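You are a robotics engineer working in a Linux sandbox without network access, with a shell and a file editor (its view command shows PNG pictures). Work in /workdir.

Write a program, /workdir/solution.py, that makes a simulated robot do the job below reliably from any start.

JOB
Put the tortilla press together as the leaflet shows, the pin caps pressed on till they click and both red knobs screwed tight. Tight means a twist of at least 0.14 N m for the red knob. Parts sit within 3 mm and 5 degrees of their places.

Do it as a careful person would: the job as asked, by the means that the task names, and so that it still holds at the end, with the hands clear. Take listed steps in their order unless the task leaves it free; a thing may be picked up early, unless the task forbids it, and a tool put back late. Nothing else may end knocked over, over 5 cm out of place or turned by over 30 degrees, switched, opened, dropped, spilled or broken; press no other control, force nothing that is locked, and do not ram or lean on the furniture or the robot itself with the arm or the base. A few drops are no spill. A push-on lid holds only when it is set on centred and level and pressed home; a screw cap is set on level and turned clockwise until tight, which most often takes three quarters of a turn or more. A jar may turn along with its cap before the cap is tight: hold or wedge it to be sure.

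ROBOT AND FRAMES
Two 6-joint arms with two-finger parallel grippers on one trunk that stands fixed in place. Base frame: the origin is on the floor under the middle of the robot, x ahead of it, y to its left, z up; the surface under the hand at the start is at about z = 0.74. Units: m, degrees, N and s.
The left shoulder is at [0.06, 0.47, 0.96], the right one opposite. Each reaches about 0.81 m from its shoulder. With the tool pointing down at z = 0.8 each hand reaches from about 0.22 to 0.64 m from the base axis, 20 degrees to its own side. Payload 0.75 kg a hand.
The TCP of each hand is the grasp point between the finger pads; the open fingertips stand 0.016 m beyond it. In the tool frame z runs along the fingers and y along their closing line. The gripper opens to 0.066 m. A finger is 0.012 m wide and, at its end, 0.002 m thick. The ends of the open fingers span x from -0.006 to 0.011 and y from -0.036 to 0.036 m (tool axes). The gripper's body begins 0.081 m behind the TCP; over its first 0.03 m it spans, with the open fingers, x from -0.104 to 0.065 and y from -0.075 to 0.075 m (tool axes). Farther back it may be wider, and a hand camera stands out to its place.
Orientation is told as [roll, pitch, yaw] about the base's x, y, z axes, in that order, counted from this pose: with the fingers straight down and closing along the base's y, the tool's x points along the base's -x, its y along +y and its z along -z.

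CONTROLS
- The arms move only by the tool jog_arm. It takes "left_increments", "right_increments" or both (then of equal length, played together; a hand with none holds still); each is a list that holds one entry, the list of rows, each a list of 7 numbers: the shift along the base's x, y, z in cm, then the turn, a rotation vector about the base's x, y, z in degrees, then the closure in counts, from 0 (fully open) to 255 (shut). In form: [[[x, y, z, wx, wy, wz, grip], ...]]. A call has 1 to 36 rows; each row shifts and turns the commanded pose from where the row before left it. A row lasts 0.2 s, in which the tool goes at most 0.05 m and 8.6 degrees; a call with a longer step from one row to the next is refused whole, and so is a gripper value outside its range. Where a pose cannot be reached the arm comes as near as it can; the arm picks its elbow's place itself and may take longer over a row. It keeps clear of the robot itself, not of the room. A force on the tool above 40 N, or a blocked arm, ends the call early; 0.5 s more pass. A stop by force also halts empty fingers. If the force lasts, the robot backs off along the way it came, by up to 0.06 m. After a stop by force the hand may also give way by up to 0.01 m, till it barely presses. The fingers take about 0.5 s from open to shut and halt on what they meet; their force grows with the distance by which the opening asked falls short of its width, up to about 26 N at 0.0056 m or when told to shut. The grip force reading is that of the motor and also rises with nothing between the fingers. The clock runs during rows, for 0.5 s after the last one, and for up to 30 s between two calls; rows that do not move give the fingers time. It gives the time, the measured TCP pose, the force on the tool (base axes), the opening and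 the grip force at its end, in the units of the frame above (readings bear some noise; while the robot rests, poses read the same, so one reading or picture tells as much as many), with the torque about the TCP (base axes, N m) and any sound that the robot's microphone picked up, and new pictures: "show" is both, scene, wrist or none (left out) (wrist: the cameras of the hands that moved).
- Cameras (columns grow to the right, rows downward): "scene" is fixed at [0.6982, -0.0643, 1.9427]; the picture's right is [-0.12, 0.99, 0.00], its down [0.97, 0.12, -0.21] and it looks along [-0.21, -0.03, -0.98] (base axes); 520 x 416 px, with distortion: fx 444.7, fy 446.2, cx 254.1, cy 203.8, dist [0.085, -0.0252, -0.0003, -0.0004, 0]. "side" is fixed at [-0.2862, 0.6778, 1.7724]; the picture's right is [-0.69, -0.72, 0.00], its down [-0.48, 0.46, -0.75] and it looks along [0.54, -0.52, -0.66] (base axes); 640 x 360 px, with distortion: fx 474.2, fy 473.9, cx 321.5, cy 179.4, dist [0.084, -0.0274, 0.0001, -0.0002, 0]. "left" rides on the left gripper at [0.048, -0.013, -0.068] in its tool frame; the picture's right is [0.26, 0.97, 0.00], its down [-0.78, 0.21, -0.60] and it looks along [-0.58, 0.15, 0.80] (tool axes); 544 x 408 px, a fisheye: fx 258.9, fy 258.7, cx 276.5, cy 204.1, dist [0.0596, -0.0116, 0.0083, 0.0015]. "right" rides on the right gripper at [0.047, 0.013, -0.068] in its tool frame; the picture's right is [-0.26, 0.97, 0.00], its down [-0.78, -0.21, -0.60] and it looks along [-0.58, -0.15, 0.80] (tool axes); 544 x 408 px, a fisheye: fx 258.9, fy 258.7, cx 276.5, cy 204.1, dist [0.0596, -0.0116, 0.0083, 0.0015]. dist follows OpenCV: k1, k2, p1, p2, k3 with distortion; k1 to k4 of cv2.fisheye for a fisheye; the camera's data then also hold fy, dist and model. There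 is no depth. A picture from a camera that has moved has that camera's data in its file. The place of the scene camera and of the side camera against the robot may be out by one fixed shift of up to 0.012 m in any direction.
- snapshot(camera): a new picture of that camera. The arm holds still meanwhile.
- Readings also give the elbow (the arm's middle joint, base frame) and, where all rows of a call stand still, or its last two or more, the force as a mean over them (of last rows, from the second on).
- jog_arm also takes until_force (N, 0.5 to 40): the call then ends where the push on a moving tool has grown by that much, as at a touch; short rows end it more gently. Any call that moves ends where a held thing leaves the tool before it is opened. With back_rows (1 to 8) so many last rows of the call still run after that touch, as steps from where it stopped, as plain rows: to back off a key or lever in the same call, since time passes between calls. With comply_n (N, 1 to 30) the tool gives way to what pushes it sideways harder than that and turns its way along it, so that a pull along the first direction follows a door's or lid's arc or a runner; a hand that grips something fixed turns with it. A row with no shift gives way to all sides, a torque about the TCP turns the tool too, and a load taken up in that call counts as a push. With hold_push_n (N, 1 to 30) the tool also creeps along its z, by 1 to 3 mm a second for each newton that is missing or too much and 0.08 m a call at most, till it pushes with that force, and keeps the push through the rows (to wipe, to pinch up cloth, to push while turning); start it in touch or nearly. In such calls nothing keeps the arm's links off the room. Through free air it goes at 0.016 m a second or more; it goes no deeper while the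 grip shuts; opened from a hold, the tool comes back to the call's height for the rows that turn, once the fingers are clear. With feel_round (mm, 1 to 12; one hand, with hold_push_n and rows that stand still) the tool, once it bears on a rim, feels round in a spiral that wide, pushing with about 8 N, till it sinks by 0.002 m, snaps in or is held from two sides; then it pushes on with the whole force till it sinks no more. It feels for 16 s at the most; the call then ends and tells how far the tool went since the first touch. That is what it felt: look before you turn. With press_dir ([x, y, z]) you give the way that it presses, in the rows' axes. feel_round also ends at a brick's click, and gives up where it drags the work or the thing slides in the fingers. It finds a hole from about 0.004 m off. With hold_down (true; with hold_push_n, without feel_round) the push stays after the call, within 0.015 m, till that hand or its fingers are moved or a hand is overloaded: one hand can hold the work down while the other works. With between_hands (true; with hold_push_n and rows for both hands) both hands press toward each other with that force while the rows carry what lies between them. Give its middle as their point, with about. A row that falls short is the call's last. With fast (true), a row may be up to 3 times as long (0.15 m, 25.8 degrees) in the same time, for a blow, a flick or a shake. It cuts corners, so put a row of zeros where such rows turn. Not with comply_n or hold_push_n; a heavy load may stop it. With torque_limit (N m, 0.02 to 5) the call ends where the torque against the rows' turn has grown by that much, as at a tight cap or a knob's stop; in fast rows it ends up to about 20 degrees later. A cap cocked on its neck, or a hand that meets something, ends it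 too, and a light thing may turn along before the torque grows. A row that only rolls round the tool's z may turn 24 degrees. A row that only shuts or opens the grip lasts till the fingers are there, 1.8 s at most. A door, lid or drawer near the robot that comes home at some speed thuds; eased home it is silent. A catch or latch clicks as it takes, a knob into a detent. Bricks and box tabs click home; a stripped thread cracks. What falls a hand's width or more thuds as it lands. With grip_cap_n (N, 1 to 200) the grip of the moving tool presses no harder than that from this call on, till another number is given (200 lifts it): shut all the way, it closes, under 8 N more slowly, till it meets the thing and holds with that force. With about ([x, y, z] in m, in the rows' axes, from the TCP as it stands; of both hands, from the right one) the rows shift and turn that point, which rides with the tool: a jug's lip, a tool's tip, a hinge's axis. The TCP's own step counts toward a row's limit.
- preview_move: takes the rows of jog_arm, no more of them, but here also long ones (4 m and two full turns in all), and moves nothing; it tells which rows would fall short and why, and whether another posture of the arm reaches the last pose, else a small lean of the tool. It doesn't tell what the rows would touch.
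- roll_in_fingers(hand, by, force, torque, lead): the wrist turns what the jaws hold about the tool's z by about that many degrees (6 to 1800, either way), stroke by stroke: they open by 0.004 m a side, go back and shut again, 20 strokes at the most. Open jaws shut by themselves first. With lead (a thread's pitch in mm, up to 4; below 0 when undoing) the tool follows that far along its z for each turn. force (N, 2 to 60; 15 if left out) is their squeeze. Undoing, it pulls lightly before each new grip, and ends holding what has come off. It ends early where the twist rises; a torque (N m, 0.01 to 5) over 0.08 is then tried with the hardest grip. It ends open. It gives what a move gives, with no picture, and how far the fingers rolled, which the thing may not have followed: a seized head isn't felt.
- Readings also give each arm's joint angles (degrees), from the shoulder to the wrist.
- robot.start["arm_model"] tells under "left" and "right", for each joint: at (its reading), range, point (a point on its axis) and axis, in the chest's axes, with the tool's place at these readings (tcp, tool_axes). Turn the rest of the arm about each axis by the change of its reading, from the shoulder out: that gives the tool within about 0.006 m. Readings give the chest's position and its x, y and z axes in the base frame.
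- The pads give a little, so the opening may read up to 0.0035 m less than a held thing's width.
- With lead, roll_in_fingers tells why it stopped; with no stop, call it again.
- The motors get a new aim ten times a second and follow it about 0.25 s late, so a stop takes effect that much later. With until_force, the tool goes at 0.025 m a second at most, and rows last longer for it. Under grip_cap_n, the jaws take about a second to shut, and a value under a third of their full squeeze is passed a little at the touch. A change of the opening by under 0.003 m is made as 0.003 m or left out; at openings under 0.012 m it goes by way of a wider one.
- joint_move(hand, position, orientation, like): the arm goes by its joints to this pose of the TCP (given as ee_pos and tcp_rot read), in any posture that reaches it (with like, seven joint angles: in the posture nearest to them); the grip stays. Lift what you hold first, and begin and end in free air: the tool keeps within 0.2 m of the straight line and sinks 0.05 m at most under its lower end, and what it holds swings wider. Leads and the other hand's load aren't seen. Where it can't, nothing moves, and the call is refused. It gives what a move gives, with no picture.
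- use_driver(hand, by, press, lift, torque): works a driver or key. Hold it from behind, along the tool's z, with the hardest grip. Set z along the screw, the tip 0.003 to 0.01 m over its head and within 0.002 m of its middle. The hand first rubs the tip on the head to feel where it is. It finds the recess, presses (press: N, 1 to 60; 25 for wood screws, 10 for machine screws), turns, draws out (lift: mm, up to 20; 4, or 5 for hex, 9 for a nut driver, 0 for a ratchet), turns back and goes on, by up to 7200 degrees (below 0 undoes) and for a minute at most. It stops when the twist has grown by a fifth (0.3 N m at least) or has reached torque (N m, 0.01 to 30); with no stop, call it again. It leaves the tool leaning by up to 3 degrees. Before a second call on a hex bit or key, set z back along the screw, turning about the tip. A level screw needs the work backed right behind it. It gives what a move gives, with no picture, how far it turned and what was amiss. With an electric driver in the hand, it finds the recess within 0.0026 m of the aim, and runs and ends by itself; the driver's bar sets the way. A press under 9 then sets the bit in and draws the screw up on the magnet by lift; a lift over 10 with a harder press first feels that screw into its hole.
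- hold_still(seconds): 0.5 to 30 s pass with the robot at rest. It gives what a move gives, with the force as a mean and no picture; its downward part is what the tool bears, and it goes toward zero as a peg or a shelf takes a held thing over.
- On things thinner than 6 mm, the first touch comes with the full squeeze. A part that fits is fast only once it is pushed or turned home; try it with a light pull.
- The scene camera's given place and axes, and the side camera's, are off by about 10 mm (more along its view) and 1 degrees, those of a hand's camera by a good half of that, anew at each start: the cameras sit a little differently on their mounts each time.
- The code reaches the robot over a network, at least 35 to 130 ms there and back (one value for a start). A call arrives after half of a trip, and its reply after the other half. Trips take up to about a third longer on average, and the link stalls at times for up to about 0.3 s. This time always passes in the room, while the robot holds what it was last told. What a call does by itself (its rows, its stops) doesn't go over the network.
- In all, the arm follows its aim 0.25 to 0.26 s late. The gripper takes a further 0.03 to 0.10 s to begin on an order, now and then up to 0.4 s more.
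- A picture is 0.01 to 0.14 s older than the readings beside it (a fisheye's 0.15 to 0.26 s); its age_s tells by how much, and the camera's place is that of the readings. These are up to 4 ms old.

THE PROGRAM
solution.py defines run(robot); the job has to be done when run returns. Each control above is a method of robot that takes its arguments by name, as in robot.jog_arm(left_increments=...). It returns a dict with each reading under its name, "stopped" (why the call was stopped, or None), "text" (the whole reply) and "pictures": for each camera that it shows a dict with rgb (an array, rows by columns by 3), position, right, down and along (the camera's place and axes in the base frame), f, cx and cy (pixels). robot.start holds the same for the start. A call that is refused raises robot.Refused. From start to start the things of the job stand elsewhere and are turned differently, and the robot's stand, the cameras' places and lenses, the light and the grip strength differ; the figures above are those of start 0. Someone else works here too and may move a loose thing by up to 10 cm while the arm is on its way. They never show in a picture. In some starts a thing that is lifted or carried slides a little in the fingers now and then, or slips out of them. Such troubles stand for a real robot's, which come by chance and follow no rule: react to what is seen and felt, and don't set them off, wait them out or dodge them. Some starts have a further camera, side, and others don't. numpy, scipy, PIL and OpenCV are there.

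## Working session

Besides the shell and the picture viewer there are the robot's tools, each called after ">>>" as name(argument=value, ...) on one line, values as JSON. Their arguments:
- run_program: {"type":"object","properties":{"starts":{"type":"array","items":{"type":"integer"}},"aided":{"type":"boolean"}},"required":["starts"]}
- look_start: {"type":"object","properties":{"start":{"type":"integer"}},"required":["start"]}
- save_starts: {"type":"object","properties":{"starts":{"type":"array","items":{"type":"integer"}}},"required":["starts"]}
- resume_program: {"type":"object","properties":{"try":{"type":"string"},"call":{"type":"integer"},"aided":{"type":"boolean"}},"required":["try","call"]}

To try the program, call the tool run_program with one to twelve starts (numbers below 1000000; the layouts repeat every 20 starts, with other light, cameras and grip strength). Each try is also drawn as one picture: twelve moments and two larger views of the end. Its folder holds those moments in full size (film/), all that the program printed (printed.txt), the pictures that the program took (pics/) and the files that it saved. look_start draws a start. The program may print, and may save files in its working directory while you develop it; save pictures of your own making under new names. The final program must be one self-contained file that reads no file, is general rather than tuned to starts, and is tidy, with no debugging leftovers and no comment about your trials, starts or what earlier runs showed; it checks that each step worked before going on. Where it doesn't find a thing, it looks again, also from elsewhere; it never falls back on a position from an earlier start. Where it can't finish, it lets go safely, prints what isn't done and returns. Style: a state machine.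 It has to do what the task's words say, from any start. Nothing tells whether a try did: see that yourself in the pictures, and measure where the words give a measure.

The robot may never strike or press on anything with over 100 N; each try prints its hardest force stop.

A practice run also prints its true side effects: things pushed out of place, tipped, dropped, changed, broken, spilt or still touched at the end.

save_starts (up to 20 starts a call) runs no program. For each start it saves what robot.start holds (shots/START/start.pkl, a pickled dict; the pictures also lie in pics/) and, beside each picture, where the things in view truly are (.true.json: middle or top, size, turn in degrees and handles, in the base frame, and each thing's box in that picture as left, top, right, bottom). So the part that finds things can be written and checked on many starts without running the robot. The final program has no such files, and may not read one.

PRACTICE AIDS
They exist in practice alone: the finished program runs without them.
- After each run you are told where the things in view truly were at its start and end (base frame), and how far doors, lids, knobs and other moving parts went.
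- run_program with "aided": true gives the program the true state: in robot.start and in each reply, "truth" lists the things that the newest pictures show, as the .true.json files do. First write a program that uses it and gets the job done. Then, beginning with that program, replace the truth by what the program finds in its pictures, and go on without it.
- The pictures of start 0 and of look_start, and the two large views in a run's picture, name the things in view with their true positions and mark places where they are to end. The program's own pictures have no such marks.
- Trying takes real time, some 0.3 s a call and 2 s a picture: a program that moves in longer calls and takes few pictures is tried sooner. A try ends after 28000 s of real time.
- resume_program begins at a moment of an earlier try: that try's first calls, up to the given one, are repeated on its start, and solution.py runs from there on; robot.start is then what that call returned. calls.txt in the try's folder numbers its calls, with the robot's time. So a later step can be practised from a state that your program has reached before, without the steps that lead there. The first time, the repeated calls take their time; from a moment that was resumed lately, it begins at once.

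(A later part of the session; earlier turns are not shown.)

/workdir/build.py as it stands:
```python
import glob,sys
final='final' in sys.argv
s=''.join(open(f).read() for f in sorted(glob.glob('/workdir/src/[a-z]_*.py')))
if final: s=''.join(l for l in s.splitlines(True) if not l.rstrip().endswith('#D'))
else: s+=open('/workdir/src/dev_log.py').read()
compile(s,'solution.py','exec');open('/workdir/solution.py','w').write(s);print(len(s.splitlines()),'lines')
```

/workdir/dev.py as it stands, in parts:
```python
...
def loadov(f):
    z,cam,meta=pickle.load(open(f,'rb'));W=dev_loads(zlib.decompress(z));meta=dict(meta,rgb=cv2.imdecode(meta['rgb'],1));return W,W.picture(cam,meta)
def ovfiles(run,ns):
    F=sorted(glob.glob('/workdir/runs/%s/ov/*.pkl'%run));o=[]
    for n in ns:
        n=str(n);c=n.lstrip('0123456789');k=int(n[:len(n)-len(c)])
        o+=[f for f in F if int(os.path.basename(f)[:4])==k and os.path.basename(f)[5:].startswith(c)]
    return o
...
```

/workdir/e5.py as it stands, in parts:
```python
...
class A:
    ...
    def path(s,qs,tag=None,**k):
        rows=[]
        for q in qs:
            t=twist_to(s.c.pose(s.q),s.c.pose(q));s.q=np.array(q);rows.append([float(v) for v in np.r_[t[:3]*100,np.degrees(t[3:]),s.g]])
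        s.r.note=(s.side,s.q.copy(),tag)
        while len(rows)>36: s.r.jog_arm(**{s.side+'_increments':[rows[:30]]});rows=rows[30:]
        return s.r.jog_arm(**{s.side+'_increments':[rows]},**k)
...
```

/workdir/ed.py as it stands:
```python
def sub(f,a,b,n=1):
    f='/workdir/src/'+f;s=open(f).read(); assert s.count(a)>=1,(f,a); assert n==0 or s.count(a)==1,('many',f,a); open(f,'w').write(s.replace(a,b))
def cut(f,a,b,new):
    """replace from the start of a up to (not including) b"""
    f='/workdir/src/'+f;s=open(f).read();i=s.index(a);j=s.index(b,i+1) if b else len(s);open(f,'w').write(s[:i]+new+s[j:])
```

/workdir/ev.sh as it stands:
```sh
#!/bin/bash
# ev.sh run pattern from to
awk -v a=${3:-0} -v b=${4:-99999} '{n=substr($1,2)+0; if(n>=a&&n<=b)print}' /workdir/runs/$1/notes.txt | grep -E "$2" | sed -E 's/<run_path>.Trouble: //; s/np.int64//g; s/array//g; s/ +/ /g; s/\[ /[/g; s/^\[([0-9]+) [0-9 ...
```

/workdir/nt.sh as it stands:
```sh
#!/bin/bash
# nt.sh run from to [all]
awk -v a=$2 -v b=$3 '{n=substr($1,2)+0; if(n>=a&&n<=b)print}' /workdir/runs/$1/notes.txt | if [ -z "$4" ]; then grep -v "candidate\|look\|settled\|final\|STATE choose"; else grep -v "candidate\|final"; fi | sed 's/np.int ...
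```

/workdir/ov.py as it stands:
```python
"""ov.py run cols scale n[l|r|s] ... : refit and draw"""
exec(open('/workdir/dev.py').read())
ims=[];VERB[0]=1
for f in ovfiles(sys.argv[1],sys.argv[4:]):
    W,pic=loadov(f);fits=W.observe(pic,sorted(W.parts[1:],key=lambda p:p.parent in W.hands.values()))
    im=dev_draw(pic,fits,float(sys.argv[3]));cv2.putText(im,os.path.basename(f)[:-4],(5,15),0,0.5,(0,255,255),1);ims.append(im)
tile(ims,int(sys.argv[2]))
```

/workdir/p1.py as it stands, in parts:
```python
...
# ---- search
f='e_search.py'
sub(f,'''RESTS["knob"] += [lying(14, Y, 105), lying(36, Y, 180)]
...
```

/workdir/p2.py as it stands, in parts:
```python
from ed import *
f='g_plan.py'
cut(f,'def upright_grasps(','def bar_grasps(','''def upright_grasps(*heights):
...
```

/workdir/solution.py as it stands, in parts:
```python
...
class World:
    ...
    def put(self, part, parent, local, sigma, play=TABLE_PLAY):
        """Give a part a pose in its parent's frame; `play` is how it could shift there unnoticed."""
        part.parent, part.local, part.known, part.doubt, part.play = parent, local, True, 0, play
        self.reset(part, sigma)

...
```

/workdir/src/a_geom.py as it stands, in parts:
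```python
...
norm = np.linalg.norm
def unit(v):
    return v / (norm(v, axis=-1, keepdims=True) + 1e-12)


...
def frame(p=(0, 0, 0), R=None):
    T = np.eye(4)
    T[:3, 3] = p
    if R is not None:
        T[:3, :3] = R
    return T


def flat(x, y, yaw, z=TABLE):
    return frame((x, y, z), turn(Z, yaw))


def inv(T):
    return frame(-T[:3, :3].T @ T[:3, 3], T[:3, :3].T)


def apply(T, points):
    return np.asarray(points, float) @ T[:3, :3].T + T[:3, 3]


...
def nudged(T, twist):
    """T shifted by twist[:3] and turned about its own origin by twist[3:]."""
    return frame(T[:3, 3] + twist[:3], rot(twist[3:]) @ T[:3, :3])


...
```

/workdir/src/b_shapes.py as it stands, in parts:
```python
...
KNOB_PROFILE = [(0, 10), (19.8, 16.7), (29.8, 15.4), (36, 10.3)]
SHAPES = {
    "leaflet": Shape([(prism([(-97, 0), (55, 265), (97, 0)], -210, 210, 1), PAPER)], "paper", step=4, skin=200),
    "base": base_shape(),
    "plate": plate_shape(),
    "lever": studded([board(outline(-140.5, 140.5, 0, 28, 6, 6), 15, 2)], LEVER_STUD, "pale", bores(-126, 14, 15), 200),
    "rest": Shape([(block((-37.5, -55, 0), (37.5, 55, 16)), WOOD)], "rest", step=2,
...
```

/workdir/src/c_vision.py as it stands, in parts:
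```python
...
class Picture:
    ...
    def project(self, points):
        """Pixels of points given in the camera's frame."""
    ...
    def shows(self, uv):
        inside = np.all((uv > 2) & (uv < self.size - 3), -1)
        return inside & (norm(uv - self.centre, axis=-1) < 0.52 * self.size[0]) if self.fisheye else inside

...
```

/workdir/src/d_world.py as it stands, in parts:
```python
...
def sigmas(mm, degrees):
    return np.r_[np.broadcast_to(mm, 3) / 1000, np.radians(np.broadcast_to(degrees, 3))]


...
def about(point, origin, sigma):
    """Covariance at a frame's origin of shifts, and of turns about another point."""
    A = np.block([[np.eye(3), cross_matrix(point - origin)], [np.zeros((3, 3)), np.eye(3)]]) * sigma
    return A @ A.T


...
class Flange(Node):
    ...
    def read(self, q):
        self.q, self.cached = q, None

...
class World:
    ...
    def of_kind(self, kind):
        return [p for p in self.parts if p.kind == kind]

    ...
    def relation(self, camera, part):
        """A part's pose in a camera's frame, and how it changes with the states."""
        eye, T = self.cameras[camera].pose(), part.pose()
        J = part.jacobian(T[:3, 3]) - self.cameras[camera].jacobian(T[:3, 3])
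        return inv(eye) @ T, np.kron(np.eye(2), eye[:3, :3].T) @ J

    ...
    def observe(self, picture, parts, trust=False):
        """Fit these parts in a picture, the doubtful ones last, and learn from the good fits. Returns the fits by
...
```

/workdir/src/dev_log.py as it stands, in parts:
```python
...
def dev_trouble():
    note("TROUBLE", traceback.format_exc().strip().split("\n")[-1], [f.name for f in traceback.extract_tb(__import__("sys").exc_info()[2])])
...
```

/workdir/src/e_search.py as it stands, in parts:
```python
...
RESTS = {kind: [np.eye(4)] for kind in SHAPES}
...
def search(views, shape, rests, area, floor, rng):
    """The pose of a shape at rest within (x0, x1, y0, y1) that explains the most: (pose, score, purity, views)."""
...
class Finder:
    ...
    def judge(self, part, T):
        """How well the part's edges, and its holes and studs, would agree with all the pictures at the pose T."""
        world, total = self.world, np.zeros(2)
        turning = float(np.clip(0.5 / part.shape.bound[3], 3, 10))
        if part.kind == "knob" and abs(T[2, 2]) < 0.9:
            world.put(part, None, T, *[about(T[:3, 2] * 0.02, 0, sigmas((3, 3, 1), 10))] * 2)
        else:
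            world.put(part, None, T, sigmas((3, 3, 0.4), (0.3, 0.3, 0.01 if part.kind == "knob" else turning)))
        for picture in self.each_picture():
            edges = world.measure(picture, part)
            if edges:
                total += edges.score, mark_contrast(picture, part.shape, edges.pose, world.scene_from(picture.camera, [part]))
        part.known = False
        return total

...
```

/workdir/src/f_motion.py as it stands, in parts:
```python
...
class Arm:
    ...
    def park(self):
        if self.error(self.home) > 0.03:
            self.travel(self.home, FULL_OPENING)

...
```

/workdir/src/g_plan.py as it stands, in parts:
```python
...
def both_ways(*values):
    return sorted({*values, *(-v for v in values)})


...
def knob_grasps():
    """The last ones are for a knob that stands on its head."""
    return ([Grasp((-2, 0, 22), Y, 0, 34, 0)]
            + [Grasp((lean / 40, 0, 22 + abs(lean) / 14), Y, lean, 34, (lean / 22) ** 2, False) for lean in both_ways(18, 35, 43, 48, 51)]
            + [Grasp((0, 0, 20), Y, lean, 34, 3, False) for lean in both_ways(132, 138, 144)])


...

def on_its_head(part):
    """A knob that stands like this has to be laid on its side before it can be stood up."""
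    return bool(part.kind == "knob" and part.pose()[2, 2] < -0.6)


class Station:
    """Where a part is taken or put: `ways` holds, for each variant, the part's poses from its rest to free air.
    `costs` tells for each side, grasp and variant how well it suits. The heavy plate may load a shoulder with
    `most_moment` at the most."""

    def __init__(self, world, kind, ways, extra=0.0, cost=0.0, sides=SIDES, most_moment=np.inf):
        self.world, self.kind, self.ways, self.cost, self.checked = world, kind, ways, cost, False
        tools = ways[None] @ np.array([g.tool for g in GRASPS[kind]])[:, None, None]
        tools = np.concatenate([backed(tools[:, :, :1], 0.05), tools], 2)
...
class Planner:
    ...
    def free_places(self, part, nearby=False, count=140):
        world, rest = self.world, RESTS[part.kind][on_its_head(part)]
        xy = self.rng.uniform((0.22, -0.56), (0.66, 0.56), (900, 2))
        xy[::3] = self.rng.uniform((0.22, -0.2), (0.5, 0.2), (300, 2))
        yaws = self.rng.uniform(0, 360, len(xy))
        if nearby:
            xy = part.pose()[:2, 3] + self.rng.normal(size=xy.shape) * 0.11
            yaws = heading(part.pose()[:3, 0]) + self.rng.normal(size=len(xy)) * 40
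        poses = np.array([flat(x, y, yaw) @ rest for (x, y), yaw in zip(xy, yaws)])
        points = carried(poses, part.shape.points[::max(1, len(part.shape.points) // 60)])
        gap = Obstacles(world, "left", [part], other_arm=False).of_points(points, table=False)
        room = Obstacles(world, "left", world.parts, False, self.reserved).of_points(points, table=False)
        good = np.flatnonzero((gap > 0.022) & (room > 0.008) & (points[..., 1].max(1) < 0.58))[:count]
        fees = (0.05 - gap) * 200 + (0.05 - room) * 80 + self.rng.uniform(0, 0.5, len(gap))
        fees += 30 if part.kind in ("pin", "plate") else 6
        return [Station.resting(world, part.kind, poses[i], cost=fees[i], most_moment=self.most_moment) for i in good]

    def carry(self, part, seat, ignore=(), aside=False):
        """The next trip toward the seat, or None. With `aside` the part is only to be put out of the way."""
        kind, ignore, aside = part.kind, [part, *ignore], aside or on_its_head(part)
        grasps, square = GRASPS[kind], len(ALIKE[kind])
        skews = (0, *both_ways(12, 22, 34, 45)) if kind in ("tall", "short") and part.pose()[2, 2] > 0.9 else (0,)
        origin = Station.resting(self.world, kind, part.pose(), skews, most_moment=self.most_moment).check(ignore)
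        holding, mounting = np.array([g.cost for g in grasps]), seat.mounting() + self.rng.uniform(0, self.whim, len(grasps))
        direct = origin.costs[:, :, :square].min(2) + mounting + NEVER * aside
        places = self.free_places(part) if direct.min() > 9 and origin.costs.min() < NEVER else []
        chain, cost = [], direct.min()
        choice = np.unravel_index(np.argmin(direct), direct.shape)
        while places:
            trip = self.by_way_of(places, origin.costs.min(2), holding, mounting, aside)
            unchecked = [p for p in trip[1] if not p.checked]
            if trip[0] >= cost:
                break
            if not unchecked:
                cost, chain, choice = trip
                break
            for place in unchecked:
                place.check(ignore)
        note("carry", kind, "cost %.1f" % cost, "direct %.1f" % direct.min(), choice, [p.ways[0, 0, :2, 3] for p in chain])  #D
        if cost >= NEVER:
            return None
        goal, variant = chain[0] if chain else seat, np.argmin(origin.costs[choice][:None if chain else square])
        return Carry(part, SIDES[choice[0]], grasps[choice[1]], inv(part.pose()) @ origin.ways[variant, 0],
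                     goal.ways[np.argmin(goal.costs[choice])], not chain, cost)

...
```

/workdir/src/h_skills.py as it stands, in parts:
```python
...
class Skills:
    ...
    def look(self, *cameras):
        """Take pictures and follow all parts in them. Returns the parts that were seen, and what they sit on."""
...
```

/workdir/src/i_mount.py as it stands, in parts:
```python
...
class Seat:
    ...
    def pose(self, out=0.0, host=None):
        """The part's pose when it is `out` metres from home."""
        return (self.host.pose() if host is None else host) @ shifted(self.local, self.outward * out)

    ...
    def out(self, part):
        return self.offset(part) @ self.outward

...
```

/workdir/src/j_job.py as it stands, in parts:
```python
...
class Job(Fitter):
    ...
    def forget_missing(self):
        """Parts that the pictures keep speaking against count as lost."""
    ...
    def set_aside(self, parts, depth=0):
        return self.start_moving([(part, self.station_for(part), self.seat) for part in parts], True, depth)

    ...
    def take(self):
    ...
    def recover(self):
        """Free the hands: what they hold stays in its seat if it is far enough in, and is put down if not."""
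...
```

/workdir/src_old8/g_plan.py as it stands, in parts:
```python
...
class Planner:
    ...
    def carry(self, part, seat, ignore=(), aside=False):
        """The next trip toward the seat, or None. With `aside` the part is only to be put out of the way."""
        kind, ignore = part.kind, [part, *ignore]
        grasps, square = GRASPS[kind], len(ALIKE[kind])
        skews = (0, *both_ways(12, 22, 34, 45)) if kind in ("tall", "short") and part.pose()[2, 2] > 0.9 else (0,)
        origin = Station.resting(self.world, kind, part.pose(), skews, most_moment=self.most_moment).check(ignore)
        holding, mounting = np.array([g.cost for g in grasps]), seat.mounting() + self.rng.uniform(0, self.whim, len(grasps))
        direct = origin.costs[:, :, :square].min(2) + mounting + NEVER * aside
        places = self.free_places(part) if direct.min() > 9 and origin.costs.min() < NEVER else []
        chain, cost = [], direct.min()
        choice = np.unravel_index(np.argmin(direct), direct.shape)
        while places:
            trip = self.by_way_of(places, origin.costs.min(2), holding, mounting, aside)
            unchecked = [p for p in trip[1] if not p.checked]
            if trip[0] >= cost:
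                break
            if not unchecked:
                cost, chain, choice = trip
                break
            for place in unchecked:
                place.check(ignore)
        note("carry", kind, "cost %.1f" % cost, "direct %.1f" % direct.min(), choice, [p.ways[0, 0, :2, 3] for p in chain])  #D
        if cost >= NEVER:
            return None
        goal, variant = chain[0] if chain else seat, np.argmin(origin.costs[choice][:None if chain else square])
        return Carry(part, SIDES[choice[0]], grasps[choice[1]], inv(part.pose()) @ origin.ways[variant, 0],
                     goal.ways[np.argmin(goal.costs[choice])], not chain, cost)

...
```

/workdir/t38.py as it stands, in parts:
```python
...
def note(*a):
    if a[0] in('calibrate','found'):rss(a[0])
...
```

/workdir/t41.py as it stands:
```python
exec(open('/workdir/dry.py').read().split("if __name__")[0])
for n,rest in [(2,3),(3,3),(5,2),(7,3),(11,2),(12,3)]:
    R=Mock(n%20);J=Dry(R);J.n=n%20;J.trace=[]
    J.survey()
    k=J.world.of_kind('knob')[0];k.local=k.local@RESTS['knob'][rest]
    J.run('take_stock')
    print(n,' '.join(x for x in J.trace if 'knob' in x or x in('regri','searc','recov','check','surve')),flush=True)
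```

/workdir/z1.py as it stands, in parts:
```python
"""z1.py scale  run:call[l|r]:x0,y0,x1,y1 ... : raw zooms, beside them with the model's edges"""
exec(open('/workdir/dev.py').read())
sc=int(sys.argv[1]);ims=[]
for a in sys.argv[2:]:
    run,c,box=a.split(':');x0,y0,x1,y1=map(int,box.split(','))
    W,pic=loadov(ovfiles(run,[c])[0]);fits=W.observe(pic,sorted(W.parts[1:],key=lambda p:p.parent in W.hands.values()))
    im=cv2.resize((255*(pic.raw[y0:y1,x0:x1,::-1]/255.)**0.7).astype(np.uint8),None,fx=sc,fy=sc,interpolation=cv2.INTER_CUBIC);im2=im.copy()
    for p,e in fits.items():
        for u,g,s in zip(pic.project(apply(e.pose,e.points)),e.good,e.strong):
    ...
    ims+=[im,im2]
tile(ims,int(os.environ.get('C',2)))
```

```bash
cd /workdir; export OMP_NUM_THREADS=1; python3 - <<'E'
exec(open('/workdir/ed.py').read())
cut('g_plan.py','def on_its_head','class Station:','')
sub('g_plan.py','''        kind, ignore, aside = part.kind, [part, *ignore], aside or on_its_head(part)
''','''        kind, ignore = part.kind, [part, *ignore]
''')
sub('g_plan.py','''        world, rest = self.world, RESTS[part.kind][on_its_head(part)]
''','''        """Places on the table for a part. A fallen knob may have to be laid on its side before it can be stood up."""
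        world, rests = self.world, RESTS[part.kind][:1 + bool(part.kind == "knob" and part.pose()[2, 2] < 0.9)]
''')
sub('g_plan.py','''        poses = np.array([flat(x, y, yaw) @ rest for (x, y), yaw in zip(xy, yaws)])
''','''        poses = np.array([flat(x, y, yaw) @ rest for (x, y), yaw, rest in zip(xy, yaws, itertools.cycle(rests))])
''')
sub('g_plan.py','''(points[..., 1].max(1) < 0.58))[:count]''','''(points[..., 1].max(1) < 0.58))[:count * len(rests)]''')
sub('g_plan.py','''        fees += 30 if part.kind in ("pin", "plate") else 6
''','''        fees += 30 if part.kind in ("pin", "plate") else 6 + 20 * (poses[:, 2, 2] < rests[0][2, 2] - 0.1)
''')
sub('g_plan.py','both_ways(132, 138, 144)','both_ways(80, 132, 138, 144)')
sub('g_plan.py','The last ones are for a knob that stands on its head.','The last ones are for a knob that lies on its side or stands on its head.')
E
python3 t41.py 2>&1 | grep -v "^Setback" | uniq | cut -c1-200 | head -30; for r in 022_start16:617 023_start4:495 024_start14:256; do W=150 ./ev.sh ${r%:*} "gripped|missing|TROUBLE|carry" $((${r#*:}-25)) $((${r#*:}+40)) | cut -c1-120 | head -7; echo; done
```

```text
The press is put together.
2 (knob l*) (knob r*) (knob l) (knob r*) (knob r*) (knob r) check
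The press is put together.
3 (knob l*) (knob l) (knob r*) (knob r*) (knob r) check
The press is put together.
5 (knob r*) (knob r*) (knob l) (knob r*) (knob r) check
The press is put together.
7 (knob l) (knob r*) (knob r*) (knob r) check
The press is put together.
11 (knob l) (knob r*) (knob r) check
The press is put together.
12 (knob l) (knob r*) (knob r*) (knob r) check

472 carry lever cost 1000.6 direct 1000.6 ((0), (4)) []
478 gripped lever 29.9 force 33.0
485 carry lever cost 2.6 direct 2.6 ((0), (13)) []
493 gripped lever 29.3 force 33.1
495 TROUBLE stopped in row 1 (left hand): the held thing left the tool ['take', 'bring', 'travel', 'follow', 'play']
499 missing ['lever']
515 carry lever cost 1000.6 direct 1000.6 ((0), (4)) []

234 carry plate cost 1004.4 direct 1004.4 ((1), (7)) []
240 gripped plate 29.8 force 33.1
247 carry plate cost 3.4 direct 3.4 ((1), (7)) []
254 gripped plate 29.8 force 33.3
256 TROUBLE stopped in row 4 (right hand): the held thing left the tool ['take', 'bring', 'travel', 'follow', 'play']
260 missing ['plate']
276 carry plate cost 3.4 direct 3.4 ((1), (7)) []
```

```bash
cd /workdir; export OMP_NUM_THREADS=1; ls runs/025_start42/ck | sed -n 10,22p | tr '\n' ' '; echo "025_start42 83" > resume.txt; cat > resume.py <<'E'
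job.search()
for i in range(5):
    note('KNOBS',[(p.known,p.pose()[:3,3],p.pose()[:3,2]) for p in job.world.of_kind('knob')])
    k=[p for p in job.world.of_kind('knob') if p.known and p.pose()[2,2]<0.9]
    if not k: break
    try:
        job.set_aside(k); job.take()
    except Trouble as t:
        dev_trouble(); job.recover()
    job.park(); job.look('scene'); job.forget_missing()
    if not all(p.known for p in job.world.of_kind('knob')): job.search()
state='end'
E
python3 build.py; grep -n "^83\b\|^ *83 " runs/025_start42/calls.txt | head -2
```

```text
0081.pkl 0083.pkl 0096.pkl 0099.pkl 0112.pkl 0114.pkl 0123.pkl 0153.pkl 0155.pkl 0167.pkl 0197.pkl 0199.pkl 0217.pkl 2861 lines
83:83 186.7 s snapshot
```

>>> resume_program(try="025_start42", call=83)

```text
start 42: the program ran to its end; ended at 429 s after 118 calls; force stops 0; side effects: none; picture: runs/026_start42/film.png
truly, at the start (base frame, m): press base middle [0.502, -0.117, 0.756], turned -95.0 degrees; short upright middle [0.633, -0.289, 0.781], turned -81.0 degrees; tall upright middle [0.284, 0.178, 0.795], turned 66.0 degrees; short upright middle [0.39, -0.371, 0.781], turned 65.0 degrees; tall upright middle [0.559, 0.063, 0.795], turned -110.0 degrees; pressing plate middle [0.642, -0.476, 0.763], turned -53.0 degrees; press lever middle [0.539, 0.175, 0.759], turned -8.0 degrees; hinge pin middle [0.388, 0.328, 0.761], turned -90.0 degrees; hinge pin middle [0.388, 0.272, 0.761], turned -90.0 degrees; red knob middle [0.346, -0.209, 0.758], turned -20.0 degrees; red knob middle [0.332, -0.132, 0.758], turned 174.0 degrees; pin cap middle [0.284, -0.359, 0.751], turned -105.0 degrees; pin cap middle [0.467, -0.344, 0.751], turned -73.0 degrees; pin rest middle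 [0.39, 0.3, 0.751], turned -90.0 degrees
truly, at the end (base frame, m): press base middle [0.502, -0.117, 0.756], turned -95.0 degrees; short upright middle [0.633, -0.289, 0.781], turned -81.0 degrees; tall upright middle [0.284, 0.178, 0.795], turned 66.0 degrees; short upright middle [0.39, -0.371, 0.781], turned 65.0 degrees; tall upright middle [0.559, 0.063, 0.795], turned -110.0 degrees; pressing plate middle [0.642, -0.476, 0.763], turned -53.0 degrees; press lever middle [0.539, 0.175, 0.759], turned -8.0 degrees; hinge pin middle [0.388, 0.328, 0.761], turned -90.0 degrees; hinge pin middle [0.388, 0.272, 0.761], turned -90.0 degrees; red knob middle [0.334, 0.213, 0.758], turned -102.0 degrees; red knob middle [0.438, 0.531, 0.758], turned -71.0 degrees; pin cap middle [0.284, -0.359, 0.751], turned -105.0 degrees; pin cap middle [0.467, -0.344, 0.751], turned -73.0 degrees; pin rest middle [0.39, 0.3, 0.751], turned -90.0 degrees
Not done: short upright, short upright, tall upright, tall upright, plate, plate's pin, plate's cap, lever, lever's pin, lever's cap, plate's knob, lever's knob.
```

```bash
cd /workdir; W=220 ./nt.sh 026_start42 83 300 | grep -v "final\|align" | cut -c1-220 | head -50
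```

```text
[83 187] resumed 186.6 186.7
[83 187] drift [([-0.01 , 0.003, -0.002, -0.007, -0.002, -0.004]), ([-0.038, -0.011, -0.032, -0.024, 0.016, -0.014])]
[83 187] missing ['knob']
[96 209] KNOBS [(True, ([0.341, 0.209, 0.776]), ([-0., 0., -1.])), (True, ([0.449, 0.526, 0.74 ]), ([0., 0., 1.]))]
[96 209] carry knob cost 39.4 direct 2001.1 ((0), (17)) [([0.367, 0.432]), ([0.521, 0.368])]
[101 222] TROUBLE <run_path>.Trouble: the knob isn't where it was ['<module>', 'take', 'pick_up', 'grab', 'reach_for', 'sight']
[104 230] missing ['knob']
[117 257] KNOBS [(True, ([0.341, 0.21 , 0.776]), ([-0.001, 0. , -1. ])), (True, ([0.449, 0.526, 0.74 ]), ([0., 0., 1.]))]
[117 257] carry knob cost 40.3 direct 2001.0 ((0), (17)) [([0.351, 0.498]), ([0.498, 0.393])]
[122 270] TROUBLE <run_path>.Trouble: the knob isn't where it was ['<module>', 'take', 'pick_up', 'grab', 'reach_for', 'sight']
[125 280] missing ['knob']
[138 302] KNOBS [(True, ([0.341, 0.208, 0.776]), ([-0.001, 0. , -1. ])), (True, ([0.449, 0.526, 0.74 ]), ([0., 0., 1.]))]
[138 302] carry knob cost 40.4 direct 2002.2 ((0), (17)) [([0.367, 0.453]), ([0.504, 0.387])]
[143 313] TROUBLE <run_path>.Trouble: the knob isn't where it was ['<module>', 'take', 'pick_up', 'grab', 'reach_for', 'sight']
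[146 322] missing ['knob']
[159 344] KNOBS [(True, ([0.341, 0.209, 0.776]), ([-0., 0., -1.])), (True, ([0.449, 0.526, 0.74 ]), ([0., 0., 1.]))]
[159 344] carry knob cost 39.8 direct 2001.6 ((0), (11)) [([0.497, 0.41 ]), ([0.544, 0.548])]
[161 353] shifted rest left 0.56 1.7 -> 0.72 2.0 [-5.752 -8.317 -1.164 0.039 0.003 -0.042]
[163 356] shifted rest left 0.62 0.5 -> 0.94 1.8 [-0.419 9.21 0.197 0.179 0.039 -1.234]
[164 357] TROUBLE <run_path>.Trouble: the knob isn't where it was ['<module>', 'take', 'pick_up', 'grab', 'reach_for', 'sight']
[167 365] shifted rest scene 0.58 0.7 -> 0.80 1.4 [2.364 7.044 -2.327 0.015 0.178 0.561]
[167 365] missing ['knob']
[180 387] KNOBS [(True, ([0.341, 0.209, 0.776]), ([-0., 0., -1.])), (True, ([0.449, 0.525, 0.74 ]), ([0., 0., 1.]))]
[180 387] carry knob cost 40.0 direct 2002.0 ((0), (17)) [([0.475, 0.414]), ([0.575, 0.489])]
[182 396] shifted rest left 0.36 1.2 -> 0.90 2.0 [0.276 -2.362 -10.005 0.11 -0.5 0.155]
[185 399] TROUBLE <run_path>.Trouble: the knob isn't where it was ['<module>', 'take', 'pick_up', 'grab', 'reach_for', 'sight']
[188 408] shifted rest scene 0.39 0.6 -> 0.82 2.0 [10.993 1.176 -0.242 -0.012 -0.304 -0.772]
[188 408] missing ['knob']
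```

```bash
cd /workdir; export OMP_NUM_THREADS=1; W=220 ./nt.sh 026_start42 96 102 all | grep "look" | cut -c1-220; python3 z1.py 2.5 026_start42:98:190,70,370,230 026_start42:100:190,70,370,230  026_start42:163:190,70,370,230 2>&1 | tail -3
```

```text
[98 218] look left base:0.96/42/0.9 lever:0.95/95/0.2 tall:0.97/103/0.8 tall:0.97/41/1.0 short:0.87/30/0.8 pin:0.97/71/2.5 knob:0.67/76/2.3 cap:0.70/10/0.2 !rest:0.29/45/1.2
[100 221] look left base:0.93/30/0.6 lever:0.90/74/0.4 tall:0.92/108/1.1 tall:0.98/26/0.9 short:0.90/32/0.7 pin:0.93/65/1.2 cap:0.88/10/0.6 !rest:0.12/35/2.9 !knob:0.29/73/0.5
[101 222] look left base:0.93/29/0.4 lever:0.90/74/0.4 tall:0.93/107/0.4 tall:0.98/26/0.6 short:0.89/32/0.5 pin:0.94/63/0.7 cap:0.97/10/0.5 !rest:0.12/34/2.9 !knob:0.30/73/0.7
  File "/workdir/z1.py", line 3, in <module>
    sc=int(sys.argv[1]);ims=[]
ValueError: invalid literal for int() with base 10: '2.5'
```

View /workdir/v/a.png

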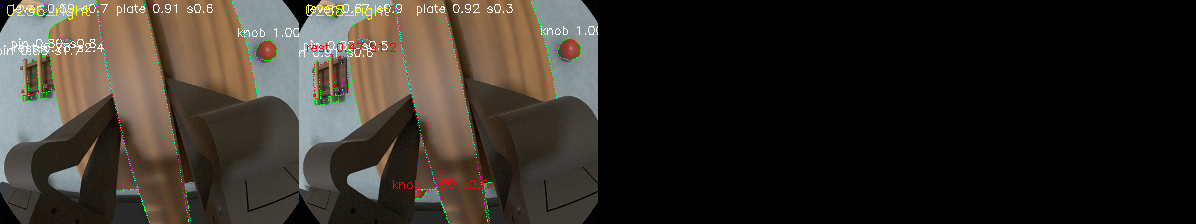

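```bash
cd /workdir; export OMP_NUM_THREADS=1; python3 z1.py 2 026_start42:98:180,60,380,240 026_start42:100:180,80,380,260  026_start42:163:180,80,380,260 2>&1 | tail -3
```

```text
(no output)
```

View /workdir/v/a.png

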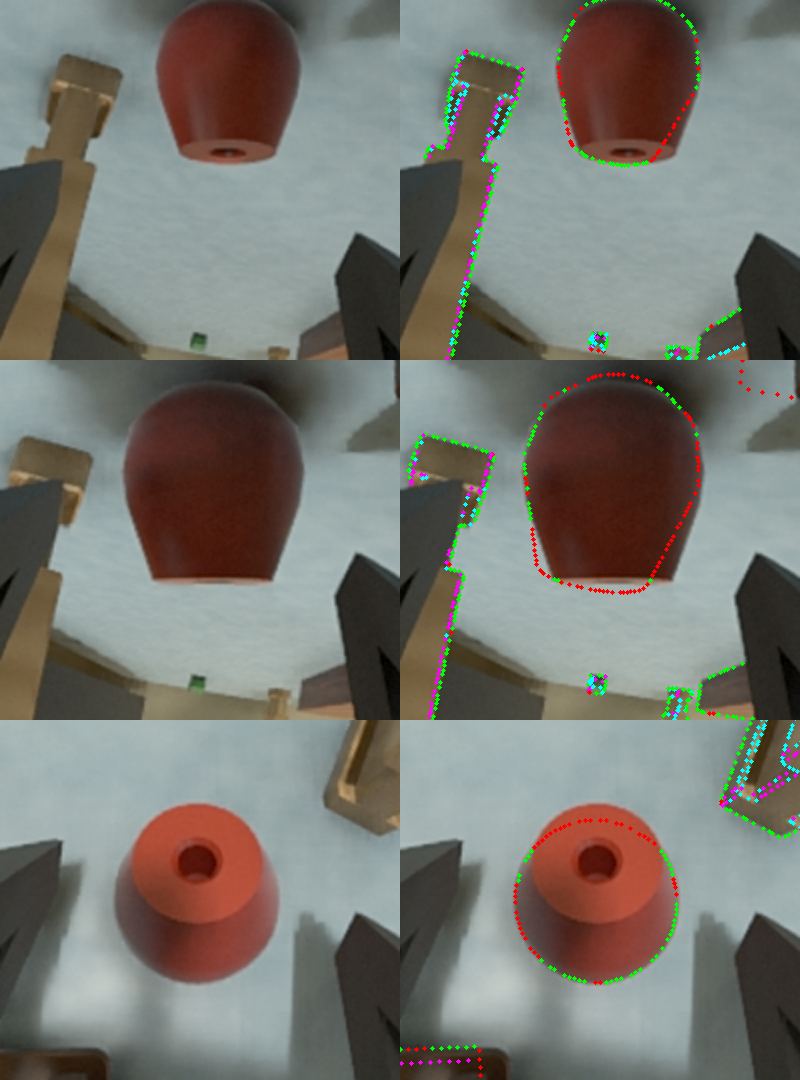

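```bash
cd /workdir; export OMP_NUM_THREADS=1; python3 - <<'E'
exec(open('/workdir/ed.py').read())
sub('e_search.py','if part.kind == "knob" and abs(T[2, 2]) < 0.9:','if part.kind == "knob" and T[2, 2] < 0.9:')
sub('e_search.py','sigmas((3, 3, 1), 10))] * 2)','sigmas((3, 3, 1.5), 12))] * 2)')
E
cat z1.py | head -12; ls runs/026_start42/pics | head -40 | grep png | tr '\n' ' '; grep -n "def load_ov\|def ovl" -A8 dev.py ov.py | head -20
```

```text
"""z1.py scale  run:call[l|r]:x0,y0,x1,y1 ... : raw zooms, beside them with the model's edges"""
exec(open('/workdir/dev.py').read())
sc=int(sys.argv[1]);ims=[]
for a in sys.argv[2:]:
    run,c,box=a.split(':');x0,y0,x1,y1=map(int,box.split(','))
    W,pic=loadov(ovfiles(run,[c])[0]);fits=W.observe(pic,sorted(W.parts[1:],key=lambda p:p.parent in W.hands.values()))
    im=cv2.resize((255*(pic.raw[y0:y1,x0:x1,::-1]/255.)**0.7).astype(np.uint8),None,fx=sc,fy=sc,interpolation=cv2.INTER_CUBIC);im2=im.copy()
    for p,e in fits.items():
        for u,g,s in zip(pic.project(apply(e.pose,e.points)),e.good,e.strong):
            cv2.circle(im2,(int((u[0]+.5-x0)*sc),int((u[1]+.5-y0)*sc)),2,((0,255,0) if s else (255,255,0)) if g>0.3 else ((0,0,255) if s else (255,0,255)),-1)
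    ims+=[im,im2]
tile(ims,int(os.environ.get('C',2)))
104_scene.png 105_scene.png 107_left.png 107_right.png 109_left.png 109_right.png 112_left.png 112_right.png 114_left.png 114_right.png 116_left.png 116_right.png 118_left.png 118_right.png 121_left.png 123_left.png 125_left.png 128_scene.png 129_scene.png 131_left.png 
```

```bash
cd /workdir; export OMP_NUM_THREADS=1; ls runs/026_start42/pics | grep png | sort -n | head -18 | tr '\n' ' '; cat > t42.py <<'E'
exec(open('/workdir/dev.py').read())
run='026_start42'
W,pic=loadov(ovfiles(run,['98'])[0])
k=[p for p in W.of_kind('knob') if p.pose()[2,2]<0][0]
T0=k.pose()
for c in ('98','100','163','184'):
    W,pic=loadov(ovfiles(run,[c])[0]);k=[p for p in W.of_kind('knob') if p.pose()[2,2]<0][0]
    for p in W.parts:p.shape=SHAPES[p.kind]
    T=k.pose();W.put(k,None,T,*[about(T[:3,2]*0.02,0,sigmas((3,3,1.5),12))]*2)
    for i in range(2):
        e=W.observe(pic,[k])[k];print(c,'q %.2f s %.1f'%(e.quality,e.surprise),e.taken,apply(k.pose(),Z*0.02)*1000,k.pose()[:3,2],'%.0f'%math.degrees(math.acos(k.pose()[2,2])))
E
python3 t42.py
```

```text
104_scene.png 105_scene.png 107_left.png 107_right.png 109_left.png 109_right.png 112_left.png 112_right.png 114_left.png 114_right.png 116_left.png 116_right.png 118_left.png 118_right.png 121_left.png 123_left.png 125_left.png 128_scene.png 98 q 0.70 s 0.9 True [339.76 208.77 756.35] [-0.07 -0.11 -0.99] 173
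98 q 0.70 s 0.7 True [339.83 208.89 756.55] [-0.07 -0.14 -0.99] 171
100 q 0.56 s 1.2 True [338.64 208.7  755.24] [-0.13 -0.   -0.99] 173
100 q 0.75 s 2.7 True [337.13 201.04 753.98] [-0.12  0.14 -0.98] 170
163 q 0.56 s 1.5 True [340.7  209.54 758.64] [ 0.   -0.02 -1.  ] 179
163 q 0.59 s 0.4 True [340.75 209.58 758.91] [ 0.   -0.03 -1.  ] 178
184 q 0.67 s 3.0 True [338.97 204.44 755.02] [-0.08  0.22 -0.97] 167
184 q 0.77 s 2.1 True [339.1  204.44 755.65] [-0.08  0.29 -0.95] 163
```

```bash
cd /workdir; export OMP_NUM_THREADS=1; cat > t43.py <<'E'
exec(open('/workdir/dev.py').read())
from scipy.optimize import least_squares
D=[]
def grab(run,c):
    W,pic=loadov(ovfiles(run,[c])[0])
    for k in W.of_kind('knob'):
        C=W.relation(pic.camera,k)[0];m=apply(C,Z*0.02)
        if not k.known or norm(m)>0.17:continue
        uv=pic.project(m)
        if not pic.shows(uv[None])[0]:continue
        rgb=pic.raw.astype(float);a=(rgb[...,0]-rgb[...,1])/(rgb.sum(2)+20)
        a=cv2.resize(a,None,fx=4,fy=4,interpolation=cv2.INTER_CUBIC)
        n,lab=cv2.connectedComponents((a>0.075).astype(np.uint8));l=lab[int(uv[1]*4),int(uv[0]*4)]
        if l==0:continue
        cs=max(cv2.findContours((lab==l).astype(np.uint8),cv2.RETR_EXTERNAL,cv2.CHAIN_APPROX_NONE)[0],key=len)[:,0].astype(float)
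        if len(cs)>1600:continue
        px=(cs[::len(cs)//60]+0.5)/4-0.5
        K=np.array([[pic.focal[0],0,pic.centre[0]],[0,pic.focal[1],pic.centre[1]],[0,0,1.]])
        r=cv2.fisheye.undistortPoints(px[None],K,np.array(pic.dist[:4],float))[0]
        D.append((run,c,C,unit(np.c_[r,np.ones(len(r))]),k.pose()[2,2]>0.9))
for c in ('98','100','163','184','182','161','119','121'):
    try:grab('026_start42',c)
    except Exception as e:pass
for c in ('40','42','63','65','59'):grab('025_start42',c)
for run in ('025_start41','025_start47','025_start55','025_start57'):
    L=[int(l.split()[0][1:]) for l in open('/workdir/runs/%s/notes.txt'%run) if 'gripped knob' in l]
    for n in L:
        for f in sorted(glob.glob('/workdir/runs/%s/ov/*'%run)):
            c=int(os.path.basename(f)[:4])
            if n-9<c<n and 'scene' not in f:grab(run,str(c))
print(len(D))
H=np.array([0,5,10,14,17,20,23,26,29,31.5,33.5,35,36])
def miss(R,C,rays):
    Ci=inv(C);o=Ci[:3,3]*1000;d=rays@Ci[:3,:3].T
    t=-(d@(o-Z*20));v=unit((o+d*t[:,None])-Z*20)
    best=None
    side=unit(np.cross(d,v));out=[]
    for a in np.radians(np.linspace(-70,70,29)):
        n=v*np.cos(a)+side*np.sin(a)
        sup=(np.hypot(n[:,0],n[:,1])[:,None]*R+n[:,2:]*H).max(1)
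        out.append(n@o-sup)
    return np.max(out,0)
def pose(C,x):return C@frame(Z*0.02)@nudged(np.eye(4),np.r_[x[:3]/1000,np.radians(x[3:5]),0])@frame(-Z*0.02)
R0=np.interp(H,*np.transpose(KNOB_PROFILE))
def res(x):
    R=x[:len(H)];o=[np.diff(np.diff(R)/np.diff(H))*0.3,[(R.max()-16.9)*20]]
    for i,(run,c,C,rays,up) in enumerate(D):
        p=x[len(H)+5*i:][:5];o+=[miss(R,pose(C,p),rays),p/np.array([2,2,1,1,1] if up else [8,8,3,25,25])]
    return np.concatenate(o)
x=np.r_[R0,np.zeros(5*len(D))]
s=least_squares(res,x,loss='soft_l1',f_scale=0.3,max_nfev=25,diff_step=None,x_scale=1)
print(np.c_[H,R0,s.x[:len(H)]].T)
for i,(run,c,C,rays,up) in enumerate(D):
    p=s.x[len(H)+5*i:][:5];print(run[-2:],c,p.round(1),'%.2f'%np.median(np.abs(miss(s.x[:len(H)],pose(C,p),rays))),end=' | ')
E
time python3 t43.py | cut -c1-1800
```

```text
31
[[ 0.    5.   10.   14.   17.   20.   23.   26.   29.   31.5  33.5  35.   36.  ]
 [10.   11.69 13.38 14.74 15.75 16.67 16.28 15.89 15.5  14.   12.36 11.12 10.3 ]
 [10.95 12.16 13.96 15.75 16.81 16.9  16.74 16.41 15.09 13.2  11.26  8.73  6.69]]
42 98 [ 3.1  2.5  2.  -7.9 -9. ] 0.13 | 42 100 [  3.6   1.2   1.2  -6.6 -13.4] 0.16 | 42 163 [ 0.6 -0.8 -0.7 -3.3 20.4] 0.77 | 42 184 [  3.3   0.2   1.2  -9.2 -10.7] 0.11 | 42 182 [  3.4   1.3   2.1 -10.   -8.2] 0.11 | 42 161 [ 0.4 -0.9 -2.   8.   0.1] 0.50 | 42 119 [ 3.7  0.8  2.1 -9.1 -8.5] 0.13 | 42 121 [  3.6   0.2   1.5  -8.8 -12.4] 0.13 | 42 40 [-0.7  0.3 -0.6  0.2  0.5] 0.11 | 42 42 [-1.7  0.5 -0.1  0.4  0.2] 0.09 | 42 63 [ 1.2 -0.6  0.3  0.   0. ] 0.10 | 42 65 [ 1.  -0.1  0.   0.1  0. ] 0.11 | 42 59 [ 0.1  0.5 -0.4 -0.3 -0.1] 0.14 | 41 606 [ 0.4 -0.5 -0.2 -0.5 -1.6] 0.15 | 41 608 [ 0.7 -0.7  0.1 -0.2 -0. ] 0.11 | 41 626 [ 1.6  0.3 -1.   0.   0.1] 0.12 | 41 628 [-0.6 -0.7 -1.1 -0.   0.1] 0.13 |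 41 815 [ 0.6  0.   2.2 -0.  -0. ] 0.08 | 41 817 [ 0.2 -0.4  1.4  0.  -0. ] 0.18 | 47 655 [ 0.3 -0.3  2.2 -0.   0.1] 0.10 | 47 657 [-0.1 -0.3  1.4 -0.   0.1] 0.17 | 47 835 [-0.9  0.   0.9 -0.   0. ] 0.07 | 47 837 [-0.6 -0.1  1.3  0.   0. ] 0.08 | 55 342 [-0.9 -0.3  0.8  0.   0. ] 0.07 | 55 653 [-0.6 -0.7 -0.3  0.   0. ] 0.04 | 55 655 [-0.6 -0.2  0.   0.   0.1] 0.09 | 55 843 [-0.1 -0.7  0.4 -0.   0. ] 0.05 | 57 640 [-0.6 -0.1  1.3 -0.  -0. ] 0.20 | 57 642 [ 0.2  0.5  0.6 -0.  -0. ] 0.11 | 57 835 [ 0.1  0.5  0.1 -0.  -0. ] 0.06 | 57 837 [ 0.7  0.4 -0.   0.  -0. ] 0.07 | 
real	1m4.150s
user	1m2.916s
sys	0m0.720s
```

```bash
cd /workdir && ls && wc -l src/*.py && cat resume.txt && grep -n "KNOB" src/*.py | head -60
```

```text
a7.py
a7b.py
a7c.py
a8.py
a9.py
build.py
crop.py
dev.py
dry.py
e1.py
e2.py
e3.py
e4.py
e5.py
e6.py
e7.py
ed.py
ev.sh
ex_base.py
ex_log.py
fk.py
fk2.py
jl.py
kin.py
lay.py
layouts.json
mock0.py
mont.py
nt.sh
ov.py
p1.py
p2.py
pics
resume.py
resume.txt
runs
shots
solution.py
src
src_old6
src_old7
src_old8
start0
t1.py
t10.py
t11.py
t12.py
t13.py
t14.py
t15.py
t16.py
t17.py
t18.py
t19.py
t2.py
t20.py
t21.py
t22.py
t23.py
t24.py
t25.py
t26.py
t27.py
t28.py
t29.py
t3.py
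t30.py
t31.py
t32.py
t33.py
t34.py
t35.py
t36.py
t37.py
t38.py
t39.py
t4.py
t40.py
t41.py
t42.py
t43.py
t5.py
t6.py
t7.py
t8.py
t9.py
tp1.py
tp2.py
tr.sh
v
vis0.py
z1.py
   178 src/a_geom.py
   214 src/b_shapes.py
   268 src/c_vision.py
   297 src/d_world.py
    89 src/dev_log.py
   227 src/e_search.py
   337 src/f_motion.py
   335 src/g_plan.py
   222 src/h_skills.py
   395 src/i_mount.py
   299 src/j_job.py
  2861 total
025_start42 83
src/b_shapes.py:185:KNOB_PROFILE = [(0, 10), (19.8, 16.7), (29.8, 15.4), (36, 10.3)]
src/b_shapes.py:198:    "knob": Shape([(lathe(KNOB_PROFILE, 2), RED)], "red", [(np.zeros(3), -Z, 3.5, RED)], skin=70, rounded=True),
```

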